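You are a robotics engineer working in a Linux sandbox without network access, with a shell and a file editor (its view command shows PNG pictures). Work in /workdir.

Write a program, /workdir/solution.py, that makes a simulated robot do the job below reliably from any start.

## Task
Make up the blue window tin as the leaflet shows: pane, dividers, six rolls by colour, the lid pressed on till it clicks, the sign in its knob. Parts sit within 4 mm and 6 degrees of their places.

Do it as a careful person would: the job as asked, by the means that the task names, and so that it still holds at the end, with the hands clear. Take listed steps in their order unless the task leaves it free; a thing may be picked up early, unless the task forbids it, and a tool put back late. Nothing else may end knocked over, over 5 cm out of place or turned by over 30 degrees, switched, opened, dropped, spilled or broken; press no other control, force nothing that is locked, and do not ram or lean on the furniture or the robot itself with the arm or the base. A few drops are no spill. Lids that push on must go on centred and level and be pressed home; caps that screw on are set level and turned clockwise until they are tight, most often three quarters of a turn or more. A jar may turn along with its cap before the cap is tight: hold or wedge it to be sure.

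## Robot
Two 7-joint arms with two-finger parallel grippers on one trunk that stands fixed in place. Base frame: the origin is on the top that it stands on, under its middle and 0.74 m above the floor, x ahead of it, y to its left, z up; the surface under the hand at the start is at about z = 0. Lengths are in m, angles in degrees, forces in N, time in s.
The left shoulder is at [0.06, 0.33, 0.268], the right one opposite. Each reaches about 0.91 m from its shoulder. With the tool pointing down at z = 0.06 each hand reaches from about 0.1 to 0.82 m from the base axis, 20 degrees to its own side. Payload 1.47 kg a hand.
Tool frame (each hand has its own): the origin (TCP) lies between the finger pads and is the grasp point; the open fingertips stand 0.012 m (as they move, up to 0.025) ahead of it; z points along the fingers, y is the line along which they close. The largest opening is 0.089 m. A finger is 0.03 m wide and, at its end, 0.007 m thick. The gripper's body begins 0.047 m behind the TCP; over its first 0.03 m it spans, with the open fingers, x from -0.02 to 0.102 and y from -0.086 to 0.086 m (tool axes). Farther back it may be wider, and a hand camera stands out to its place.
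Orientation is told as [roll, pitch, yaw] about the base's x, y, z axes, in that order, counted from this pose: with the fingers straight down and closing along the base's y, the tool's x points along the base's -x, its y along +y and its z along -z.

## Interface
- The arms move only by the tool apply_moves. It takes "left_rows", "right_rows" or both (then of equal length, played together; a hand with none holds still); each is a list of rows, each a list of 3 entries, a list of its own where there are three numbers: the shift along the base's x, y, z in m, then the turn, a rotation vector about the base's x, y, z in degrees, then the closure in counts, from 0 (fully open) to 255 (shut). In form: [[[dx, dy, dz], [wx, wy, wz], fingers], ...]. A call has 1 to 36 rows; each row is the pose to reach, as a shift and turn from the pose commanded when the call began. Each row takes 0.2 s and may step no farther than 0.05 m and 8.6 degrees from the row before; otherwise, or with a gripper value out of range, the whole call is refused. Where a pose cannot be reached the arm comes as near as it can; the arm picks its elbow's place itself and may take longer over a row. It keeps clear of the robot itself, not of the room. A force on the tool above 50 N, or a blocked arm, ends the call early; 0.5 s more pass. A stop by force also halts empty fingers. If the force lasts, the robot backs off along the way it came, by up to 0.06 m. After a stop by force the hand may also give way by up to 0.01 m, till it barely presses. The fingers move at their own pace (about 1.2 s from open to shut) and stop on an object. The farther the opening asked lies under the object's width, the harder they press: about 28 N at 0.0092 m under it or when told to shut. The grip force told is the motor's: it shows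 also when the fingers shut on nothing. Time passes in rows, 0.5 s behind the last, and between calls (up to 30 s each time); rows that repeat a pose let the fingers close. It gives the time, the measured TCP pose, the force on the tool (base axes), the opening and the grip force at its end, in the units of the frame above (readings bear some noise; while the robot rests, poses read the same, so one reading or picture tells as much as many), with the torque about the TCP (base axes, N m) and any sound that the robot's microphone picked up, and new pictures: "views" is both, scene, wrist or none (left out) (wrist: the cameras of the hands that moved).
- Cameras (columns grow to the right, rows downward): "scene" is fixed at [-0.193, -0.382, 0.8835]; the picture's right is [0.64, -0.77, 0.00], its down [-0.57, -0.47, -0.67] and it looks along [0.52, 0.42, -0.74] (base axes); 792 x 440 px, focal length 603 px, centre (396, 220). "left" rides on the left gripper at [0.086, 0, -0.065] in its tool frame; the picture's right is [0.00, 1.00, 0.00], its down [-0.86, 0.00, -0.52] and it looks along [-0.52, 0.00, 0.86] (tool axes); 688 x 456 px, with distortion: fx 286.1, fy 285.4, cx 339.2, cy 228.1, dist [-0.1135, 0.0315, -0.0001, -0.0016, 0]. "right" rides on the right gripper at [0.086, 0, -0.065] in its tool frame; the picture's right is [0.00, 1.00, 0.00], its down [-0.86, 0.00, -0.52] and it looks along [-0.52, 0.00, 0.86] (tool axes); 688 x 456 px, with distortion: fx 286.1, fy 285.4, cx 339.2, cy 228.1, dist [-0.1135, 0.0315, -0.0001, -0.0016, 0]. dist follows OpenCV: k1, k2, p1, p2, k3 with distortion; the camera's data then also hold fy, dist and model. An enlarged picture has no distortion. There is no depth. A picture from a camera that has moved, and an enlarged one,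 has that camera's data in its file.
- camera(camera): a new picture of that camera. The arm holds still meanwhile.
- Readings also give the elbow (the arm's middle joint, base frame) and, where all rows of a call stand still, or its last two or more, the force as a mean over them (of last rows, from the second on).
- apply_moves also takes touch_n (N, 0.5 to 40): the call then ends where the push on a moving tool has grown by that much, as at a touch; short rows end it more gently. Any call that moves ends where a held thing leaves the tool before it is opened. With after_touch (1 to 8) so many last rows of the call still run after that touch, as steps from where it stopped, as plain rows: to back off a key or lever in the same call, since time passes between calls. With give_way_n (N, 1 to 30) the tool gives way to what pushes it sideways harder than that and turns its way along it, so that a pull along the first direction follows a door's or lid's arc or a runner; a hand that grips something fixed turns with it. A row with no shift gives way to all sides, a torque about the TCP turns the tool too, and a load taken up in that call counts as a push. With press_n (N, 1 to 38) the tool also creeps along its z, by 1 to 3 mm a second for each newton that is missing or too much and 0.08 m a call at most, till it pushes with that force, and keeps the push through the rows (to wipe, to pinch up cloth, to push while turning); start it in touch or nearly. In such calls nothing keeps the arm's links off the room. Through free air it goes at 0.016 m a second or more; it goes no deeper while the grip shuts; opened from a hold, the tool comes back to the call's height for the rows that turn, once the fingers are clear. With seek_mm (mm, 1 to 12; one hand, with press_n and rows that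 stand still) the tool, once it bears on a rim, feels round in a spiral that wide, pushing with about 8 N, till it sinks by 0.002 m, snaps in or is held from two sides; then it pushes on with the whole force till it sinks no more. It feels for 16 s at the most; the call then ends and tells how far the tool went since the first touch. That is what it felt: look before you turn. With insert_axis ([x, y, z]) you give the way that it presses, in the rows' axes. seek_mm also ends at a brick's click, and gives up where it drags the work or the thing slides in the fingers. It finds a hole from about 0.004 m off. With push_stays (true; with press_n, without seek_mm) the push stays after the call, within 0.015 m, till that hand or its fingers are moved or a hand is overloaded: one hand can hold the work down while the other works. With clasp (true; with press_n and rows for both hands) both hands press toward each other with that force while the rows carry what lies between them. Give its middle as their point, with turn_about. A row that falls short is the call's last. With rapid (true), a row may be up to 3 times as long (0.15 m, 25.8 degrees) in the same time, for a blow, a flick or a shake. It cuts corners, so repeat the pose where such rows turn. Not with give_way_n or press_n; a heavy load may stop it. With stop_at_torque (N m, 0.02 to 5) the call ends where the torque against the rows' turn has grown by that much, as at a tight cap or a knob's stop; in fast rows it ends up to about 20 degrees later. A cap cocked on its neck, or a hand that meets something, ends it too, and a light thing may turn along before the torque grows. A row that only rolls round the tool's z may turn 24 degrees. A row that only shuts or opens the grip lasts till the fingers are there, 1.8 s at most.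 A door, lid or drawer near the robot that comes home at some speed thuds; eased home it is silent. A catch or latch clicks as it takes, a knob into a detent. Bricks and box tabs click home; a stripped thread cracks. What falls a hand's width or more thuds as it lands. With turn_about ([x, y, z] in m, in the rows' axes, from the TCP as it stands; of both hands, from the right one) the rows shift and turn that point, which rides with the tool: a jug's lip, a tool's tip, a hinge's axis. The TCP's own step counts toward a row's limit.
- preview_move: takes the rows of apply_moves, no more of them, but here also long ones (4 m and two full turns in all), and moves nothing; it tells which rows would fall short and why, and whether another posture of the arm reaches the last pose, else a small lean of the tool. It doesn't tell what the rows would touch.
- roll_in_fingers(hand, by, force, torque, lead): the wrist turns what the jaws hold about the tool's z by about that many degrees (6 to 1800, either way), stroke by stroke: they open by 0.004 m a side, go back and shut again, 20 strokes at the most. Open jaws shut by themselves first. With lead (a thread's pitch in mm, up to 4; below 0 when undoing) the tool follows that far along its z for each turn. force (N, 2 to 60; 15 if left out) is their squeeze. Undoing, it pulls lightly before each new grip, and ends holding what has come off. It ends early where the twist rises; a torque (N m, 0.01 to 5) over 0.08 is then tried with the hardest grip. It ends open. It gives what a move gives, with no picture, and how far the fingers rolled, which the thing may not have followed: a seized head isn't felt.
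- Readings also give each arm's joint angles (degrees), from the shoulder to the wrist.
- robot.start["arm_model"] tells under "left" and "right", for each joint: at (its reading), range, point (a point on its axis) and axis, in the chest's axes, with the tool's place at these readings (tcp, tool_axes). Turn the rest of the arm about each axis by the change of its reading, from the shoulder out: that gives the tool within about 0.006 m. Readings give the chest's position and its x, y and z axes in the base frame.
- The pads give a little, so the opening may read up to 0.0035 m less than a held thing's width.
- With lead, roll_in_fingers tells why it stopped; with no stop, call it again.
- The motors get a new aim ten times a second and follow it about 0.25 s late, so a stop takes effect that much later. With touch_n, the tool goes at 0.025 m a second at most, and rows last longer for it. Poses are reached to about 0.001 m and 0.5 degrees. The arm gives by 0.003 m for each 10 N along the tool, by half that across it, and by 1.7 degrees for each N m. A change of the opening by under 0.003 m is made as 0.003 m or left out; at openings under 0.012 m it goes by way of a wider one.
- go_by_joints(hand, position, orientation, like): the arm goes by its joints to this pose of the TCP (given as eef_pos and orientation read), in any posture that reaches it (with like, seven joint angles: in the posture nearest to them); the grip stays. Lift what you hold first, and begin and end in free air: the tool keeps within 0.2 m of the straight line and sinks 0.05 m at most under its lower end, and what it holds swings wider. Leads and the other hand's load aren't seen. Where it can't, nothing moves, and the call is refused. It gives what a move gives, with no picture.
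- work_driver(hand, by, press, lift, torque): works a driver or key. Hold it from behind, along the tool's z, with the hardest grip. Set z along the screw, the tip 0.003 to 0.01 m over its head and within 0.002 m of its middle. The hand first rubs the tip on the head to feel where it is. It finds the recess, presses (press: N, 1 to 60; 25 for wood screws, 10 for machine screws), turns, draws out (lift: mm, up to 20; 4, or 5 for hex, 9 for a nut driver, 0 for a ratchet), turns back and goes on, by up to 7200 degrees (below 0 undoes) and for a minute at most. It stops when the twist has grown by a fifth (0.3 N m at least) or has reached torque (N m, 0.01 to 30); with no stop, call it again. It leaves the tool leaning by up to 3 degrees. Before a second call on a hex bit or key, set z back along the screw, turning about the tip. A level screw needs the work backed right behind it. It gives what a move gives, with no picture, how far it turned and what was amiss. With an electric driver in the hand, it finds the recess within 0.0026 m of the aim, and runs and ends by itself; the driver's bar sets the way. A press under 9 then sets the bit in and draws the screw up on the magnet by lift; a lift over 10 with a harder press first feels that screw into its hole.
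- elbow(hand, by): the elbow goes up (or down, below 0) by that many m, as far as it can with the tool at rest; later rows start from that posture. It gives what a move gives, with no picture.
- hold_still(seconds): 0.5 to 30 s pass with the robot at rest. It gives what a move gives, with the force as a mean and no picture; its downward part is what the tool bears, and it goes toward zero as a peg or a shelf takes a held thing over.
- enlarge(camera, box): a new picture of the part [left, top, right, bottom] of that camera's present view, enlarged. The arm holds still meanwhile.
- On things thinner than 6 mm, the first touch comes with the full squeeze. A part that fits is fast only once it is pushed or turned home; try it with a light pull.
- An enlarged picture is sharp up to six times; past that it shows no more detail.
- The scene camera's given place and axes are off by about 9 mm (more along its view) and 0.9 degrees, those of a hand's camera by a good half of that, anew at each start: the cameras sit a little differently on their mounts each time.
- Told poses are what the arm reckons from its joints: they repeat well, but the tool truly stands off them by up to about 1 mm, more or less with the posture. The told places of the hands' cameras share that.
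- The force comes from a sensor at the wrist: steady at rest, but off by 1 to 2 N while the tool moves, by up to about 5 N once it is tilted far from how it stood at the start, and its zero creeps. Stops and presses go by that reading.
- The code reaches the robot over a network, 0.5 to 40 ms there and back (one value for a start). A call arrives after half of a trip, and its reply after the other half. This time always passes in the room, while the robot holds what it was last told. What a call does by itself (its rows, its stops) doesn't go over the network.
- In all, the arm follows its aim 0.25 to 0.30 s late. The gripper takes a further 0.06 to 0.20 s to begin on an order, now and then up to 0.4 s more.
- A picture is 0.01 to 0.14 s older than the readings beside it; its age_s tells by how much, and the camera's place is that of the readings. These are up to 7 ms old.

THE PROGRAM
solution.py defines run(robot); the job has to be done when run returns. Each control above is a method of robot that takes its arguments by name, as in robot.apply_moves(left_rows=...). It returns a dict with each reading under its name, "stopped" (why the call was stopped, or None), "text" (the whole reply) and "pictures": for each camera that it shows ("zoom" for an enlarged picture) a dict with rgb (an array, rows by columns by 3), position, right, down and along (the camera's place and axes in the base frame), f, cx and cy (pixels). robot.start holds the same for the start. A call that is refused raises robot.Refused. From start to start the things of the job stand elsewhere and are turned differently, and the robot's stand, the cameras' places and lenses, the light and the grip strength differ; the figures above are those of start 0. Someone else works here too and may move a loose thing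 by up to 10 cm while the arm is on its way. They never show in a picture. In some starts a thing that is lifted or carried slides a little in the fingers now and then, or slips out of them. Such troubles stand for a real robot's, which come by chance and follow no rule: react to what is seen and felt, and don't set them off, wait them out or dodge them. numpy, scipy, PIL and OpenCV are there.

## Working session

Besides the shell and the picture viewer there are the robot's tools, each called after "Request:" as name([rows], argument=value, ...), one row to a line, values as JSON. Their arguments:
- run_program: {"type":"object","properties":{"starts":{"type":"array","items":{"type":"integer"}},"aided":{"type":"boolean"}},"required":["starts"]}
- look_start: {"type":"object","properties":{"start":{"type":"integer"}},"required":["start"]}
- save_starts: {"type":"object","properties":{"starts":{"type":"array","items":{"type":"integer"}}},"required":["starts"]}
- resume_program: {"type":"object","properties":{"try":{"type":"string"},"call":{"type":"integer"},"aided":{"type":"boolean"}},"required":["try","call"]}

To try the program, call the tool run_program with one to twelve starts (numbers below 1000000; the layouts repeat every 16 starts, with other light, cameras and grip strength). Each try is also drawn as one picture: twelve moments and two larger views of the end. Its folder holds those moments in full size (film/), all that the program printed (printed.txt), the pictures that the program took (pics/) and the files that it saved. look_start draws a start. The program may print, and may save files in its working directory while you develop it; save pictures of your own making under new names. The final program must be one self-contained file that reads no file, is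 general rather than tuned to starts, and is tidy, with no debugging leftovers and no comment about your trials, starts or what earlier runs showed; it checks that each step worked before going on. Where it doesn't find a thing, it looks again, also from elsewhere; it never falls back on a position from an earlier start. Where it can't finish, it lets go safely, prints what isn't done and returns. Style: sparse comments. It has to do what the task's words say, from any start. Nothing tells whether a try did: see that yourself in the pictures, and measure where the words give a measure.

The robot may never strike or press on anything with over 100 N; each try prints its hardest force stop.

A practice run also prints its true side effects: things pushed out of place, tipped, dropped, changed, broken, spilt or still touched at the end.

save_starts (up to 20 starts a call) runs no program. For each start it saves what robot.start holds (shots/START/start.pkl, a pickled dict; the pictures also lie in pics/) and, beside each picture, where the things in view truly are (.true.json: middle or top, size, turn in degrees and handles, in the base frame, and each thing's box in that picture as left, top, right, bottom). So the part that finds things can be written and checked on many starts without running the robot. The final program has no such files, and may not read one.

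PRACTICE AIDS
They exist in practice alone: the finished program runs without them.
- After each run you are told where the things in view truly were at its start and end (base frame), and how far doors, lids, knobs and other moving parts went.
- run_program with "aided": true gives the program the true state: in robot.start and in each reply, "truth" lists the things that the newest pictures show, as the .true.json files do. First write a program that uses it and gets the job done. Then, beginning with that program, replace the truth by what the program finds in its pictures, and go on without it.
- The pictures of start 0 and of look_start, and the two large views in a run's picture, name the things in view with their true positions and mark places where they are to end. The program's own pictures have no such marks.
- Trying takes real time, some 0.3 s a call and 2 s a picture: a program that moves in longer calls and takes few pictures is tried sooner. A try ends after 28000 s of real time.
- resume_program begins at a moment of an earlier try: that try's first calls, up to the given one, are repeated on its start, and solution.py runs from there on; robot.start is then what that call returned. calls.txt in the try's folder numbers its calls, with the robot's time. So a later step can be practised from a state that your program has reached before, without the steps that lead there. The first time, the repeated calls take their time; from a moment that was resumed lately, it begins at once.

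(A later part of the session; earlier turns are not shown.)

```bash
cd /workdir && cp main.py main_v15.py && cat dropbuild2.sh && cat build.py && wc -l main.py devtail.py
```

```text
cat main.py devtail.py droptail2.py | sed "s/MODES_HERE/$1/" > solution.py
open('solution.py','w').write(open('main.py').read()+open('devtail.py').read())
 1518 main.py
   87 devtail.py
 1605 total
```

```bash
cd /workdir; sh dropbuild2.sh "['way4']"; cat droptail2.py; cat devtail.py
```

```text
_MODES = MODES_HERE
_pick, _work, _next = Job.pick, Job.work, Job.next_part
def _dropping(j, part, plan):
    r = _pick(j, part, plan); rnd = _S['rnd']; self = plan.hand
    if part in _S['drop']:
        _S['drop'].remove(part)
        a, t = rnd.uniform(0, 6.28), rnd.uniform(6, 16) if part in j.rolls else rnd.uniform(2, 7)
        with suppress(Unreachable): self.move(frame(z=-rnd.uniform(0, 0.02)) @ self.aim @ frame(roll=t * np.cos(a), pitch=t * np.sin(a)))
        shut = self.closure; self.load = None; self.grip(self.held.width + 0.012); self.stay(6); self.closure = shut; self.stay(4)
        _log('DROP', part.name, '%.0f' % t, _p(self.pose))
        self.load = part; self.stay(1)
    return r
Job.pick = _dropping
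def _some(self):
    rnd = _S['rnd'] = np.random.default_rng(int(abs(self.hands[0].robot.start['pictures']['left']['rgb'].sum())))
    mode = rnd.choice(_MODES); _log('MODE', mode)
    if mode == 'plates': todo = self.parts[:4]; drop = todo[:2] + [todo[rnd.integers(2, 4)]]
    if mode == 'shorts': todo = self.parts[1:4]; drop = todo[1:]
    if mode == 'top': todo = self.parts[-2:]; drop = list(todo)
    if mode == 'rolls': k = 2 * rnd.integers(3); todo = self.rolls[k:k + 2]; drop = list(todo)
    _S['late'] = []
    if mode == 'seat': todo = self.parts[:5]; drop = []; _S['late'] = [todo[0], todo[rnd.integers(1, 4)], todo[4]]
    if mode == 'topseat': todo = self.parts[-2:]; drop = []; _S['late'] = list(todo)
    _S['way'] = []
    if mode.startswith('way'):
        k = int(mode[3:]); drop = []; _S['way'] = [self.parts[k]]; todo = self.parts[:k + 1]
        if k == 0: todo = self.parts[:3]; _S['way'] = list(todo)
        if k == 4: todo = self.parts[:4] + self.rolls[2 * rnd.integers(3):][:2]; _S['way'] = todo[4:]
    _S['drop'] = drop
    def nxt(j):
        keep, j.parts = j.parts, todo; part = _next(j); j.parts = keep
        return None if part is None or part.tries > 5 else part
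    Job.next_part = nxt
    _work(self)
    _log('RESULT', [(p.name, p.tries, bool(p.placed)) for p in todo])
Job.work = _some
_hover = Job.hover
def _late(j, hand, part, hold):
    rnd = _S['rnd']
    if part in _S['way']:
        _S['way'].remove(part); goal = at_height(j.seats(hand, part, hold)[0][1] @ hold, CARRY); here = hand.pose
        back = unit((here - goal)[:3, 3]) * rnd.uniform(0.01, 0.1) + np.r_[rnd.uniform(-0.02, 0.02, 2), 0]; a = rnd.uniform(0, 6.28); t = rnd.uniform(3, 12)
        if part is j.pane: back = 0.6 * (j.tin.pose - goal)[:3, 3] * [1, 1, 0] + 0.4 * back
        with suppress(Unreachable):
            hand.travel(frame(*back) @ goal @ frame(yaw=rnd.uniform(-30, 30)))
            hand.move(hand.aim @ frame(roll=t * np.cos(a), pitch=t * np.sin(a)))
        shut = hand.closure; hand.load = None; hand.grip(hand.held.width + 0.012); hand.stay(6); hand.closure = shut; hand.stay(4)
        _log('DROP', part.name, '%.0f' % t, _p(hand.pose))
        hand.load = part; hand.stay(1)
    seat = _hover(j, hand, part, hold)
    if part in _S['late']:
        _S['late'].remove(part); z = rnd.uniform(0.05, 0.125) * (0.5 if part in (j.lid, j.sign) else 1)
        hand.move(seat @ frame(z=z) @ hold @ frame(roll=rnd.uniform(-3, 3) * (z > 0.09)), step=0.003, touch_n=4)
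        shut = hand.closure; hand.load = None; hand.grip(hand.held.width + 0.006); hand.stay(6); hand.closure = shut; hand.stay(4)
        _log('DROP', part.name, '%.3f' % z, _p(hand.pose))
        hand.load = part; hand.stay(1)
    return seat
Job.hover = _late


# ======== development logging only ========
import warnings as _w; _w.simplefilter("ignore", UserWarning)
import resource as _res, pickle as _pk, time as _time, traceback as _tb
_LOG = open('log.txt', 'w')
_S = {}
def _log(*a):
    print('%6.0f' % _S['spy'].clock, *a, file=_LOG, flush=True)
def _f(v, k=1000): return '[' + ' '.join('%.1f' % (x * k) for x in v) + ']'
def _p(p): return 'None' if p is None else _f(p[:3, 3]) + _f(Rotation.from_matrix(p[:3, :3]).as_euler('xyz', degrees=True), 1)
def _d(a, b):
    d = inverse(a) @ b
    return _f(d[:3, 3]) + _f(Rotation.from_matrix(d[:3, :3]).as_rotvec(degrees=True), 1)
class _Spy:
    def __init__(s, robot):
        s._r, s.n, s.log, s.Refused, s.last, s.tag, s.clock, s.truth, s.hide = robot, 0, [], robot.Refused, robot.start, [], 0, [], True
        s.start = {k: v for k, v in robot.start.items() if k != 'truth'}
    def __getattr__(s, name):
        f = getattr(s._r, name)
        def call(**kw):
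            s.n += 1
            try: r = f(**kw)
            except s.Refused as e:
                _log('  REFUSED #%d' % s.n, name, kw.get('hand'), np.round(kw.get('position', 0), 3), np.round(kw.get('orientation', 0)), str(e)[:200]); raise
            if 'left_eef_pos' in r: s.last = r; s.clock = r['clock']
            truth = r.pop('truth', None)
            if truth: s.truth = truth
            extra = [l for l in r['text'].split('\n') if not l.startswith(('left', 'right', 'chest', 'clock', 'head'))]
            if extra and name not in ('camera', 'enlarge'):
                k = kw.get('hand') or ('left' if 'left_rows' in kw else 'right')
                _log('  #%d' % s.n, name, k, _f(r[k + '_eef_pos']), 'F', r[k + '_wrist_force'], 'w', r[k + '_width'], ' | '.join(extra).split('; the commanded')[0].replace('the force on the tool changed by as much as was asked','touch')[:160])
            for k, p in r.get('pictures', {}).items():
                s.log.append(dict({a: b for a, b in p.items() if a != 'rgb'}, n=s.n, side=kw.get('camera', k), tag=' '.join(s.tag), truth=truth,
                    state={a: b for a, b in s.last.items() if a.startswith(('left', 'right'))}))
            return r
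        return call
def _true(thing):
    if thing.pose is None: return ''
    c = apply(thing.pose, UP * (0 if isinstance(thing, Roll) else getattr(thing, 'top', 0.09) / 2) + [0, 0.0015 * (thing.name == 'tin'), 0])
    T = [t for t in _S['spy'].truth if thing.name.replace(' roll', ' cracker').replace('tin', 'window tin') in t['name'] and 'leaflet' not in t['name']]
    if not T: return ''
    t = min(T, key=lambda t: np.linalg.norm(t['centre'] - c))
    return 'vs truth %s tilt %s' % (_f(thing.pose[:3, :3].T @ (c - t['centre'])), t['tilt'])
def _wrap(cls, name, after=None):
    f = getattr(cls, name)
    def g(self, *a, **k):
        spy = _S['spy']; label = name + ''.join(':' + x.name.replace(' ', '_') for x in a if isinstance(x, Thing)); spy.tag.append(label); _S['fits'] = []
        try:
            r = f(self, *a, **k)
            if after: _log(label, '#%d' % spy.n, after(self, r, *a))
            return r
        except Trouble as e:
            if not getattr(e, 'told', 0): e.told = 1; _log('TROUBLE #%d' % spy.n, label, e, _S['fits'][-3:])
            raise
        finally: spy.tag.pop()
    setattr(cls, name, g)
_support = support
def support(*a, **k):
    r = _support(*a, **k); _S['fits'].append(round(float(r), 2))
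    if a[1] in (TIN, CLOSED_TIN): _S['tin'] = _S['fits'][-1]
    return r
_crinkles = crinkles
def crinkles(*a):
    r = _crinkles(*a); _log('   crinkles %.4f' % r, _S['fits'][-1:]); return r
_wrap(Job, 'overview'); _wrap(Job, 'recover', lambda j, r: '')
_wrap(Job, 'calibrate', lambda j, r, h, g: (h.side, _S['fits'], _f(h.mount[:3]), _f(h.mount[3:], 1), _p(j.tin.pose), _true(j.tin)))
_wrap(Job, 'find_parts', lambda j, r, v: ' '.join('%s %s %s' % (t.name, _p(t.pose), _true(t)) for t in j.parts if t.lost_at is not None and not t.placed) + ' ' + 'missing: ' + ','.join(t.name for t in [j.leaflet] + j.parts if t.pose is None))
_wrap(Job, 'inspect', lambda j, r, h, p: ' '.join(map(str, (h.side, _S['fits'], _p(p.pose), _true(p)))))
_wrap(Job, 'review', lambda j, r, h, *a: ' '.join(map(str, (h.side, _S.get('tin'), _p(j.tin.pose), _true(j.tin)))))
_wrap(Job, 'check', lambda j, r, v, p, *t: ' '.join(map(str, (p.placed, _S['fits'], p.pose is not None and _d(j.seat(p), p.pose), _true(p)))))
_wrap(Job, 'pick', lambda j, r, p, g: ' '.join(map(str, (g.hand.side, _S['fits'], 'cost %.0f tilt %.0f' % (g.cost, tilt_of(g.grasp @ DOWN)), g.hand.width, _p(g.hold) if p.lying else ''))))
_wrap(Job, 'find_fallen', lambda j, r, v, p, l: ' '.join(map(str, (_S['fits'][-6:], _p(p.pose), _true(p))))); _wrap(Job, 'find_again')
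_wrap(Job, 'hand_over', lambda j, r, *a: (_S['fits'], _p(r[1])))
_wrap(Job, 'tin_in_place', lambda j, r, *a: (r, _S['fits']))
_wrap(Job, 'lower', lambda j, r, h, seat, hold, *a: _d(seat, h.pose @ inverse(hold)))
_wrap(Job, 'nudge', lambda j, r, *a: ''); _wrap(Job, 'set_in'); _wrap(Job, 'press_lid')
_run = run
def run(robot):
    spy = _S['spy'] = _Spy(robot); _S['fits'] = []; jobs = []; init = Job.__init__
    def keep(j, r): init(j, r); jobs.append(j)
    Job.__init__ = keep
    try: _run(spy)
    except Exception: _log(_tb.format_exc()); raise
    finally:
        _log('END', 'mem', _res.getrusage(0).ru_maxrss // 1024, [(p.name, p.tries) for p in jobs[0].parts if p.tries != 1 or not p.placed])
        _pk.dump(spy.log, open('meta.pkl', 'wb')); _pk.dump({h.side: h.mount for h in jobs[0].hands}, open('mount.pkl', 'wb'))
```

```bash
cd /workdir && sed -n 1,520p main.py
```

```text
"""Makes up the blue window tin: pane, dividers, six rolls, lid and sign."""
from collections import namedtuple
from contextlib import suppress
from functools import lru_cache
from itertools import product

import cv2
import numpy as np
from scipy.optimize import linear_sum_assignment
from scipy.spatial.distance import cdist
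from scipy.spatial.transform import Rotation

UP = np.array([0.0, 0.0, 1.0])
MM = 0.001
OPEN = 0.089
FLOOR = 0.004
CARRY = 0.24


def frame(x=0.0, y=0.0, z=0.0, roll=0.0, pitch=0.0, yaw=0.0):
    pose = np.eye(4)
    pose[:3, :3] = Rotation.from_euler("xyz", [roll, pitch, yaw], degrees=True).as_matrix()
    pose[:3, 3] = x, y, z
    return pose


def apply(pose, points):
    return np.asarray(points) @ pose[:3, :3].T + pose[:3, 3]


def unit(v):
    return v / (np.linalg.norm(v, axis=-1, keepdims=True) + 1e-12)


def heading(pose):
    return np.degrees(np.arctan2(pose[1, 0], pose[0, 0]))


def apart(a, b):
    return np.linalg.norm(a[:2, 3] - b[:2, 3])


def tilt_of(pose):
    return np.degrees(np.arccos(np.clip(pose[2, 2], -1, 1)))


def turn_between(a, b):
    return Rotation.from_matrix(b[:3, :3] @ a[:3, :3].T).as_rotvec(degrees=True)


def levelled(pose):
    return frame(*pose[:3, 3], yaw=heading(pose))


def at_height(pose, z):
    return frame(z=z - pose[2, 3]) @ pose


def upward(axis):
    """The most upward direction square to the axis."""
    return unit(UP - axis[2] * axis)


def axes_at(point, x, z):
    pose = frame(*point)
    pose[:3, :3] = np.transpose([x, np.cross(z, x), z])
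    return pose


inverse = np.linalg.inv
DOWN = frame(pitch=180)

# Weights of log red, green and blue that are higher on a thing than beside it.
BLUE = (-1.0, 0.0, 1.0)
BRIGHT = (0.33, 0.33, 0.33)
DARK = (-0.33, -0.33, -0.33)
TAN = (0.8, 0.2, -0.5)
TAN_ON_YELLOW = (2.5, -2.0, -0.3)
YELLOW = (0.3, 1.0, -0.7)
YELLOW_ON_TAN = (-1.0, 1.6, -0.6)
GLASS = (-3.0, 1.7, 1.5)
PINK = (0.6, -1.0, 0.4)
GREEN = (-0.5, 1.0, -0.5)
TINTS = {"white": BRIGHT, "pink": PINK, "green": GREEN}


class Boxes:
    """A thing made of boxes, each (x0, x1, y0, y1, z0, z1) in mm."""

    def __init__(self, boxes, tint, step=7, bevel=0.0, above=-np.inf):
        self.tint, self.bevel = tint, bevel * MM
        boxes = np.array(boxes, float).reshape(-1, 3, 2) * MM
        self.low, self.high = boxes.min(2), boxes.max(2)
        samples, axes = [], np.eye(3)
        for low, high in zip(self.low, self.high):
            for k, s, t in product(range(3), (-1, 1), (-1, 1)):
                if high[k] > low[k]:
                    a, b = s * axes[k - 1], t * axes[k - 2]
                    count = max(3, round((high[k] - low[k]) / (step * MM)))
                    for u in np.arange(1, count + 1) / (count + 1):
                        point = low + (high - low) * ((a + b > 0) + u * axes[k])
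                        samples.append((point, axes[k], a, b))
        self.samples = np.array([s for s in samples if s[0][2] > above * MM]).transpose(1, 0, 2)

    def outline(self, eye):
        """Points of the silhouette, with its direction and the way out of it."""
        points, along, a, b = self.samples
        sight = eye - points
        out = unit(np.cross(along, sight))
        out *= np.sign((out * (a + b)).sum(1))[:, None]
        ray = (points + 0.5 * MM * out - eye)[:, None] + 1e-12
        t = np.stack([(self.low - eye) / ray, (self.high - eye) / ray])
        backed = (t.min(0).max(2) <= t.max(0).min(2)).any(1)
        keep = ((a * sight).sum(1) * (b * sight).sum(1) < 0) & ~backed
        points = points - self.bevel * np.minimum((out * a).sum(1), (out * b).sum(1))[:, None] * out
        return points[keep], along[keep], out[keep]

    def distance(self, points):
        d = np.maximum(self.low - points[:, None], points[:, None] - self.high)
        return (np.linalg.norm(np.maximum(d, 0), axis=2) + np.minimum(d.max(2), 0)).min(1)


class Cylinder:
    """A cracker roll about its middle, with its axis along z. The crackers show inside a clear film."""
    radius, half, film = 0.0235, 0.0472, 0.0016
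    ring = np.array([(np.cos(a), np.sin(a), 0) for a in np.arange(40) * np.pi / 20])

    def __init__(self, tint):
        self.tint = tint

    def outline(self, eye):
        facing, parts = self.ring @ eye > self.radius, []
        for side in (-1, 1):
            on_end = side * eye[2] > self.half
            rim = self.ring[facing != on_end]
            parts.append((self.radius * rim + side * self.half * UP, np.cross(UP, rim), rim if on_end else side * UP + 0 * rim))
            if np.linalg.norm(eye[:2]) > 2 * self.radius:
                a = np.arctan2(eye[1], eye[0]) + side * np.arccos(self.radius / np.linalg.norm(eye[:2]))
                out = np.tile([np.cos(a), np.sin(a), 0], (20, 1))
                parts.append((self.radius * out + np.linspace(-0.045, 0.045, 20)[:, None] * UP, UP + 0 * out, out))
        return map(np.concatenate, zip(*parts))

    def distance(self, points):
        d = np.stack([np.hypot(points[:, 0], points[:, 1]) - self.radius, abs(points[:, 2]) - self.half], 1)
        return np.linalg.norm(np.maximum(d, 0), axis=1) + np.minimum(d.max(1), 0) - self.film


class RollEnd(Cylinder):
    """The rim and the hole of a roll's upper end."""

    def outline(self, eye):
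        out = np.r_[self.ring, self.ring[::2]]
        radius = np.repeat([0.0243, 0.0082], [40, 20])[:, None]
        return radius * out + 0.0468 * UP, np.cross(UP, out), out


def face(length, width, z, tint, step=7):
    return Boxes([(-length / 2, length / 2, -width / 2, width / 2, z, z)], tint, step)


def mirrored(*boxes):
    return [(side * x0, side * x1, *rest) for x0, x1, *rest in boxes for side in (-1, 1)]


WALLS = [(-111.5, 111.5, 73.5, 76.5, 0, 90), (-114.7, 114.7, 76.5, 79.7, 74.5, 78),
         *mirrored((108.5, 111.5, -76.5, 76.5, 0, 90), (111.5, 114.7, -76.5, 76.5, 74.5, 78),
                   (77.3, 111.5, -76.5, -73.5, 0, 90), (78, 92, -73.5, -65.7, 0, 86))]
TIN = Boxes([(-111.5, 111.5, -76.5, 76.5, 0, 20), *WALLS], BLUE, bevel=0.9)
CLOSED_TIN = Boxes([(-111.5, 111.5, -76.5, 76.5, 0, 80), (-115, 115, -80, 80, 78.5, 110)], BLUE, bevel=0.9)
ROLL_END = RollEnd(None)


def fingertips(width):
    return 0.025 - 0.013 * (width / 0.089) ** 2.3


def finger(width, side):
    """Points on the hull of one finger and its links, in the tool frame; the first six are on its end."""
    tip = fingertips(width)
    knots = np.array([(-0.077, 0.02, 0.045), (-0.047, 0.02, 0.042), (-0.02, 0.016, 0.018), (tip - 0.01, 0.015, 0.013), (tip, 0.015, 0.007)])
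    levels = np.transpose([np.interp(np.linspace(tip, -0.077, 11), knots[:, 0], values) for values in knots.T])
    return np.array([(x, side * (width / 2 + y), z) for z, half, thick in levels for x in (-half, 0, half) for y in (0, thick)])


class View:
    """One picture. The mount is its camera's error (m, degrees), shared with the hand that refines it."""

    def __init__(self, picture, mount, tool, width):
        self.picture, self.mount, self.cache = picture, mount, {}
        self.told = np.eye(4)
        self.told[:3, :3] = Rotation.from_matrix(np.array([picture[k] for k in ("right", "down", "along")]).T).as_matrix()
        self.told[:3, 3] = picture["position"]
        self.log = np.log(picture["rgb"].astype(np.float32) + 15)
        self.free = np.ones(self.log.shape[:2], np.uint8)
        for side in (-1, 1):
            hull = finger(width, side)
            hull = apply(tool, hull[hull[:, 2] > -0.05])
            hull = cv2.convexHull(self.project(hull).clip(-5000, 5000).astype(np.int32))
            cv2.fillConvexPoly(self.free, hull, 0)
        self.free[[0, 1, -2, -1]] = self.free[:, [0, 1, -2, -1]] = 0

    def camera(self, change=0):
        return self.told @ frame(*(self.mount + change))

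    def project(self, points, change=0):
        p = self.picture
        v = apply(inverse(self.camera(change)), points)
        depth = np.maximum(v[..., 2], 0.5 * np.hypot(v[..., 0], v[..., 1]) + 1e-6)
        x, y = v[..., 0] / depth, v[..., 1] / depth
        k1, k2, p1, p2, k3 = p.get("dist", np.zeros(5))
        r = x * x + y * y
        x, y = x * k + 2 * p1 * x * y + p2 * (r + 2 * x * x), y * k + p1 * (r + 2 * y * y) + 2 * p2 * x * y
        return np.stack([p["cx"] + p["f"] * x, p["cy"] + p.get("fy", p["f"]) * y], -1).astype(np.float32) - 0.5

    def sees(self, uv):
        return sample(self.free, uv, cv2.INTER_NEAREST, cv2.BORDER_CONSTANT) > 0

    def edges(self, tint, blur):
        key = tint, round(float(blur) * 2) / 2
        if key not in self.cache:
            self.cache = {old: field for old, field in self.cache.items() if old[0] == tint}
            self.cache[key] = edge_field(self.log, tint, max(key[1], 0.8))
        return self.cache[key]

    def outline(self, shape, pose):
        """The shape's visible outline: its points, their pixels and the normals in the picture."""
        points, along, out = shape.outline((inverse(pose) @ self.camera())[:3, 3])
        uv, ahead, outside = self.project(apply(pose, [points, points + MM * along, points + MM * out]))
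        normal = unit(ahead - uv)[:, ::-1] * np.float32([1, -1])
        normal *= np.sign((normal * (outside - uv)).sum(1))[:, None]
        seen = self.sees(uv)
        return points[seen], uv[seen], normal[seen]

    def flow(self, points, pose, with_mount=False):
        """How the pixels shift with the pose's six values (and with the mount's)."""
        steps = np.diag([MM, MM, MM, 0.3, 0.3, 0.3])
        moved = [self.project(apply(pose @ frame(*s), points)) for s in steps]
        if with_mount:
            moved += [self.project(apply(pose, points), s) for s in steps]
        size = np.resize(steps.sum(0), len(moved))
        return (np.array(moved) - self.project(apply(pose, points))) / size[:, None, None]


def sample(image, uv, mode=cv2.INTER_LINEAR, border=cv2.BORDER_REPLICATE):
    if not uv.size:
        return np.zeros(uv.shape[:-1] + image.shape[2:], image.dtype)
    grid = uv.astype(np.float32).reshape(-1, uv.shape[-2], 2)
    return cv2.remap(image, grid, None, mode, borderMode=border).reshape(uv.shape[:-1] + image.shape[2:])


def edge_field(log, tint, blur, knee=0.12):
    """Edge vectors of length below one: downhill in the tint, or at doubled angles if there is none."""
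    tinted = log @ np.float32([tint] if tint else [BRIGHT, BLUE, PINK]).T
    if tint == GLASS:
        # The pane is bluer than the table, but less blue than the tin.
        tinted = -abs(tinted - 1.3)
    smooth = cv2.GaussianBlur(tinted, (0, 0), blur).reshape(*log.shape[:2], -1)
    dy, dx = np.gradient(smooth, axis=(0, 1))
    g = -(dx + 1j * dy) * np.float32(2.5 * np.hypot(blur, 1))
    g = g[..., 0] / (abs(g[..., 0]) + 2 * knee) if tint else (g * g).sum(2) / ((abs(g) ** 2).sum(2) + knee ** 2)
    return np.dstack([g.real, g.imag]).astype(np.float32)


def directions(normal, tint):
    x, y = normal.T
    return normal if tint else np.stack([x * x - y * y, 2 * x * y], 1)


def search(views, shape, pose, spread, rounds=4, tries=1500):
    """The pose within the spread (m, degrees) whose outline lies best on edges."""
    spread, random = np.array(spread, float), np.random.default_rng(0)
    for _ in range(rounds):
        steps = random.uniform(-1, 1, (tries, 6)) * spread
        steps[0], score = 0, np.zeros(tries)
        for view in views:
            points, uv, normal = view.outline(shape, pose)
            if len(points):
                shift = np.tensordot(steps, view.flow(points, pose), 1)
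                field = view.edges(shape.tint, min(np.abs(shift[:50]).mean() / 4, 3))
                found = sample(field, uv + shift, cv2.INTER_NEAREST, cv2.BORDER_CONSTANT)
                score += found.reshape(tries, -1) @ directions(normal, shape.tint).ravel()
        pose = pose @ frame(*steps[score.argmax()])
        spread = spread * 0.45
    return pose


def match(view, shape, pose, window):
    """For each point of the outline: the offset of the edge nearby, in pixels, and its strength."""
    points, uv, normal = view.outline(shape, pose)
    offsets = np.arange(-window - 1, window + 1.1, 0.5)
    line = uv[:, None] + offsets[:, None] * normal[:, None]
    profile = (sample(view.edges(shape.tint, 1), line) * directions(normal, shape.tint)[:, None]).sum(2) * view.sees(line)
    peak = (profile[:, 1:-1] > profile[:, :-2]) & (profile[:, 1:-1] >= profile[:, 2:])
    best = (peak * profile[:, 1:-1] * np.exp(-0.5 * (offsets[1:-1] / window) ** 2)).argmax(1)
    rows = np.arange(len(points))
    a, b, c = (profile[rows, best + k] for k in range(3))
    offset = offsets[best + 1] + 0.25 * (a - c) / np.minimum(a - 2 * b + c, -1e-6) * peak[rows, best]
    return points, normal, offset, np.maximum(b, 0) * peak[rows, best]


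def refine(views, shape, pose, spread, windows=(4, 3, 2, 2), mount=None):
    """Least squares on the outline's edges; given the views' mount, that is refined as well."""
    scale = np.array(spread, float) if mount is None else np.r_[spread, [5 * MM] * 3, [0.6] * 3]
    for window in windows:
        slopes, offsets, strengths = [], [], []
        for view in views:
            points, normal, offset, strength = match(view, shape, pose, window)
            slopes.append((view.flow(points, pose, mount is not None) * normal).sum(2).T * scale)
            offsets.append(offset)
            strengths.append(strength)
        slope, offset, strength = map(np.concatenate, (slopes, offsets, strengths))
        prior = np.zeros(len(scale)) if mount is None else np.r_[np.zeros(6), mount / scale[6:]]
        step = np.zeros(len(scale))
        for width in np.geomspace(window, window / 3, 5):
            weighted = slope.T * strength ** 2 / (1 + ((offset - slope @ step) / width) ** 2) ** 2
            step = np.linalg.solve(weighted @ slope + 2 * np.eye(len(scale)), weighted @ offset - 2 * prior)
        pose = pose @ frame(*(step * scale)[:6])
        if mount is not None:
            mount += (step * scale)[6:]
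    return pose


def support(views, shape, pose, window=2):
    """The share of the visible outline that lies on edges."""
    hits = []
    for view in views:
        _, _, offset, strength = match(view, shape, pose, window)
        hits += list(np.clip(strength / 0.4, 0, 1) * (abs(offset) < 0.75 * window))
    return sum(hits) / max(len(hits), 20)


def fit(views, shape, pose, spread):
    pose = refine(views, shape, search(views, shape, pose, spread), spread)
    return pose, support(views, shape, pose)


CELL = 0.003
GRID = np.stack(np.meshgrid(np.arange(0.03, 0.8, CELL), np.arange(-0.69, 0.75, CELL), 0), -1)[:, :, 0]


def edges_from_above(views, level, tint, blur):
    """The mean edge field of the views, laid on the grid at that height."""
    field, seen = 0, 0
    for view in views:
        uv = view.project(GRID + level * UP)
        free = cv2.erode(view.sees(uv).astype(np.float32), np.ones((5, 5)))[..., None]
        field += edge_field(sample(cv2.blur(view.log, (2, 2)), uv), tint, blur) * free
        seen += free
    return field / np.maximum(seen, 2)


def sweep(views, shape, rest, level, turns, count, avoid=(), blur=1.5, near=None, spacing=0.035):
    """Likely places on the table of a shape in that resting pose, by its outline at one level; best first."""
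    points, _, out = shape.outline(apply(inverse(rest), 10 * UP))
    points, out = apply(rest, points), out @ rest[:3, :3].T
    points, out = (a[abs(points[:, 2] - level) < 0.03] for a in (points, out))
    field = edges_from_above(views, level, shape.tint, blur)
    reach = int(np.linalg.norm(points[:, :2], axis=1).max() / CELL) + 2
    scores = []
    for turn in turns:
        kernel = np.zeros((2 * reach + 1, 2 * reach + 1, 2), np.float32)
        columns, rows = (np.round(apply(frame(yaw=turn), points)[:, :2] / CELL).astype(int) + reach).T
        np.add.at(kernel, (rows, columns), directions(unit(apply(frame(yaw=turn), out)[:, :2]), shape.tint) / len(points))
        scores.append(sum(cv2.filter2D(field[..., k], -1, kernel[..., k], borderType=cv2.BORDER_CONSTANT) for k in (0, 1)))
    best, score, found = np.argmax(scores, 0), np.max(scores, 0), []
    for thing in avoid:
        score[thing.distance(GRID.reshape(-1, 3) + 0.02 * UP).reshape(score.shape) < 0.018] = -1
    if near is not None:
        score *= np.clip(1.5 - np.linalg.norm(GRID[..., :2] - near[:2, 3], axis=2) / 0.2, 0.3, 1)
    for _ in range(count):
        at = np.unravel_index(score.argmax(), score.shape)
        found.append(frame(*GRID[at], yaw=turns[best[at]]) @ rest)
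        score[np.linalg.norm(GRID - GRID[at], axis=2) < spacing] = -1
    return found


def best_fit(views, shape, guesses, spread):
    return max((fit(views, shape, pose, spread) for pose in guesses), key=lambda found: found[1], default=(None, 0))


def colour_of(views, pose):
    ring, values = Cylinder.ring[::4], []
    for view in views:
        eye = (inverse(pose) @ view.camera())[:3, 3]
        if abs(unit(eye)[2]) > 0.7:
            points = 0.017 * ring + np.sign(eye[2]) * Cylinder.half * UP
        else:
            points = Cylinder.radius * unit(eye * [1, 1, 0]) + np.r_[-0.04:-0.015:5j, 0.015:0.04:5j][:, None] * UP
        uv = view.project(apply(pose, points))
        values += list(sample(view.log, uv)[view.sees(uv)] @ GREEN)
    green = np.median(values or [0])
    return "green" if green > 0.22 else "pink" if green < -0.22 else "white"


def warmth(views, plate, pose):
    """How much redder than blue most of a plate's face is."""
    points = list(product(np.linspace(-0.4, 0.4, 8) * plate.length, [0], np.linspace(0.15, 0.85, 4) * plate.top))
    values = []
    for view in views:
        uv = view.project(apply(pose, points))
        values += list(sample(view.log, uv)[view.sees(uv)] @ BLUE)
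    return -np.percentile(values or [0], 55)


def crinkles(view, pose):
    """How rough a roll's end is along its radii: the open end is crinkled, the folded one smooth."""
    points = np.arange(0.005, 0.0215, MM)[:, None, None] * Cylinder.ring + Cylinder.half * UP
    shade = sample(cv2.GaussianBlur(view.log @ np.float32(BRIGHT), (0, 0), 1.5), view.project(apply(pose, points)))
    return np.median(abs(np.diff(shade, axis=0)))


def upside_down(views, plate, pose):
    """Whether a plate's slots or print show at the mirrored places instead of their own."""
    def contrast(view, place):
        rows = plate.marks[:, None] * UP + np.linspace(-0.45, 0.45, 15)[:, None] * [plate.length, 0, 0]
        marks, rows = (sample(view.log, view.project(apply(place, points))) for points in (plate.marks, rows))
        return abs(marks - np.median(rows, 1)).sum()

    return sum(contrast(view, pose @ plate.flip) - contrast(view, pose) for view in views) > 0


class Trouble(Exception):
    """A step did not go as it should."""


class Unreachable(Trouble):
    """The arm did not get to a pose."""


class Thing:
    def __init__(self, name, shape, body=None, pose=None):
        self.name, self.shape, self.body, self.pose = name, shape, body or shape, pose

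    def distance(self, points):
        return self.body.distance(apply(inverse(self.pose), points))


Grip = namedtuple("Grip", "width opening squeeze release")
Plan = namedtuple("Plan", "cost hand grip grasp hold")
SLOPES = [frame(), *(frame(**{axis: angle}) for axis in ("roll", "pitch") for angle in (20, -20, 40, -40))]


class Part(Thing):
    """A thing that goes into the tin. Its seat is its pose in the tin's frame."""
    turns, tilts, raises, foot, patience = (0, 180), (0, 15, -15, 25, -25, 35, -35, 45, -45), (0,), 0.0, 3
    placed = lying = inverted = False
    last = lost_at = doubted = None
    tries, fumbles, trail = 0, 0, ()

    def set_pose(self, pose, inside=False):
        self.pose = pose

    def measure(self, views):
        return fit(views, self.shape, self.pose, self.spread)

    def badly_held(self, hold):
        return self.inverted

    def lose(self, near):
        self.pose = None
        if self.lost_at is None:
            self.lost_at = near

    def hold(self, tilt=0):
        """The tool's pose in the part's frame, leaning about the line along which the fingers close."""
        tip, sin, cos = fingertips(self.grip.width), np.sin(np.radians(tilt)), np.cos(np.radians(tilt))
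        z = self.top - self.depth + tip * cos + 0.011 * abs(sin)
        return frame(x=(tip - 0.008) * sin, z=z) @ DOWN @ frame(pitch=tilt)


class Plate(Part):
    """A flat part; its origin is the middle of its lower edge. The marks (x, z in mm) tell its top from its foot."""
    grip, depth = Grip(0.003, 0.022, 0.0, 0.016), 0.02
    rests = [frame(0, 0.02 * side, 0.002, roll=50 * side) for side in (-1, 1)]

    def __init__(self, name, length, height, tints, seat, marks=()):
        box, (fallen, slotted, seated) = [(-length / 2, length / 2, -1.5, 1.5, 0, height)], tints
        super().__init__(name, Boxes(box, fallen, step=4))
        self.face, self.upper = face(length, height, 0, fallen), Boxes(box, fallen, step=4, above=16)
        self.in_slot, self.caught = (Boxes(box, tint, step=4, above=16) for tint in (slotted, seated or fallen))
        self.stub = Boxes([(-12, 12, -1.5, 1.5, 0, height)], slotted, step=2, above=height - 1)
        self.edge = Boxes(box, seated, step=4, above=height - 1)
        self.length, self.top, self.size, self.seat = length * MM, height * MM, length / 2 * MM + 0.02, seat
        self.marks = np.array([(x, 0, z) for x, z in marks]).reshape(-1, 3) * MM
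        self.centre, self.flip = self.top / 2 * UP, frame(z=self.top, roll=180)
        self.core = np.array(list(product(np.linspace(-0.5, 0.5, 5) * self.length, [0], (0, self.top / 2, self.top))))

    def set_pose(self, pose, inside=False):
        self.inverted = tilt_of(pose) > 122 and len(self.marks) > 0
        self.pose = pose @ self.flip if tilt_of(pose) > 122 else pose
        self.lying, leaning = tilt_of(self.pose) > 58, tilt_of(pose) > 15
        self.depth, self.grip = (0.012, Plate.grip._replace(opening=0.014)) if leaning else (Plate.depth, Plate.grip)
        self.shape = self.edge if inside else self.body if leaning else self.in_slot
        self.spread = [0, 0.003, 0.004, 0, 1.5, 1] if inside else [0.01, 0.005, 0.004, *((8, 3, 5) if leaning else (3, 2, 2))]
        if self.pose[2, 3] > 0.03 and abs(self.pose[2, 1]) < 0.2:
            self.shape = self.caught

    def misfit(self, views, pose):
        """How plainly the upper edge stops short of its ends or runs on past them, as another plate's would."""
        within, beyond = ([support(views, self.stub, pose @ frame(side * (self.length / 2 + x))) for side in (-1, 1)]
                          for x in (-0.017, 0.017))
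        return 1.5 * (max(0.35 - min(within), 0) + max(max(beyond) - 0.35, 0))

    def fit_in_slot(self, views, slot):
        pose, score = best_fit(views, self.in_slot, [slot @ frame(x) for x in (-0.025, 0.025)], [0.03, 0.003, 0, 0, 0, 1])
        score -= self.misfit(views, pose)
        # If it was just seen here, a fallen plate may be hiding it.
        hidden = score < 0.46 and self.last is not None and abs((inverse(slot) @ self.last)[1, 3]) < 0.012
        return (self.last, 0.46) if hidden and self.shape is self.in_slot else (pose, score)

    def measure(self, views):
        pose, score = super().measure(views)
        if self.shape is self.in_slot:
            return pose, score - self.misfit(views, pose)
        if self.shape is self.body:
            # Its lower edge may be hidden.
            high = (pose if tilt_of(pose) < 90 else pose @ self.flip) @ frame(z=self.top)
            guesses = [high @ frame(roll=roll) @ frame(z=-self.top) for roll in range(-24, 25, 8)]
            other, other_score = best_fit(views, self.upper, guesses, [0.003, 0.003, 0.003, 4, 1, 1])
```

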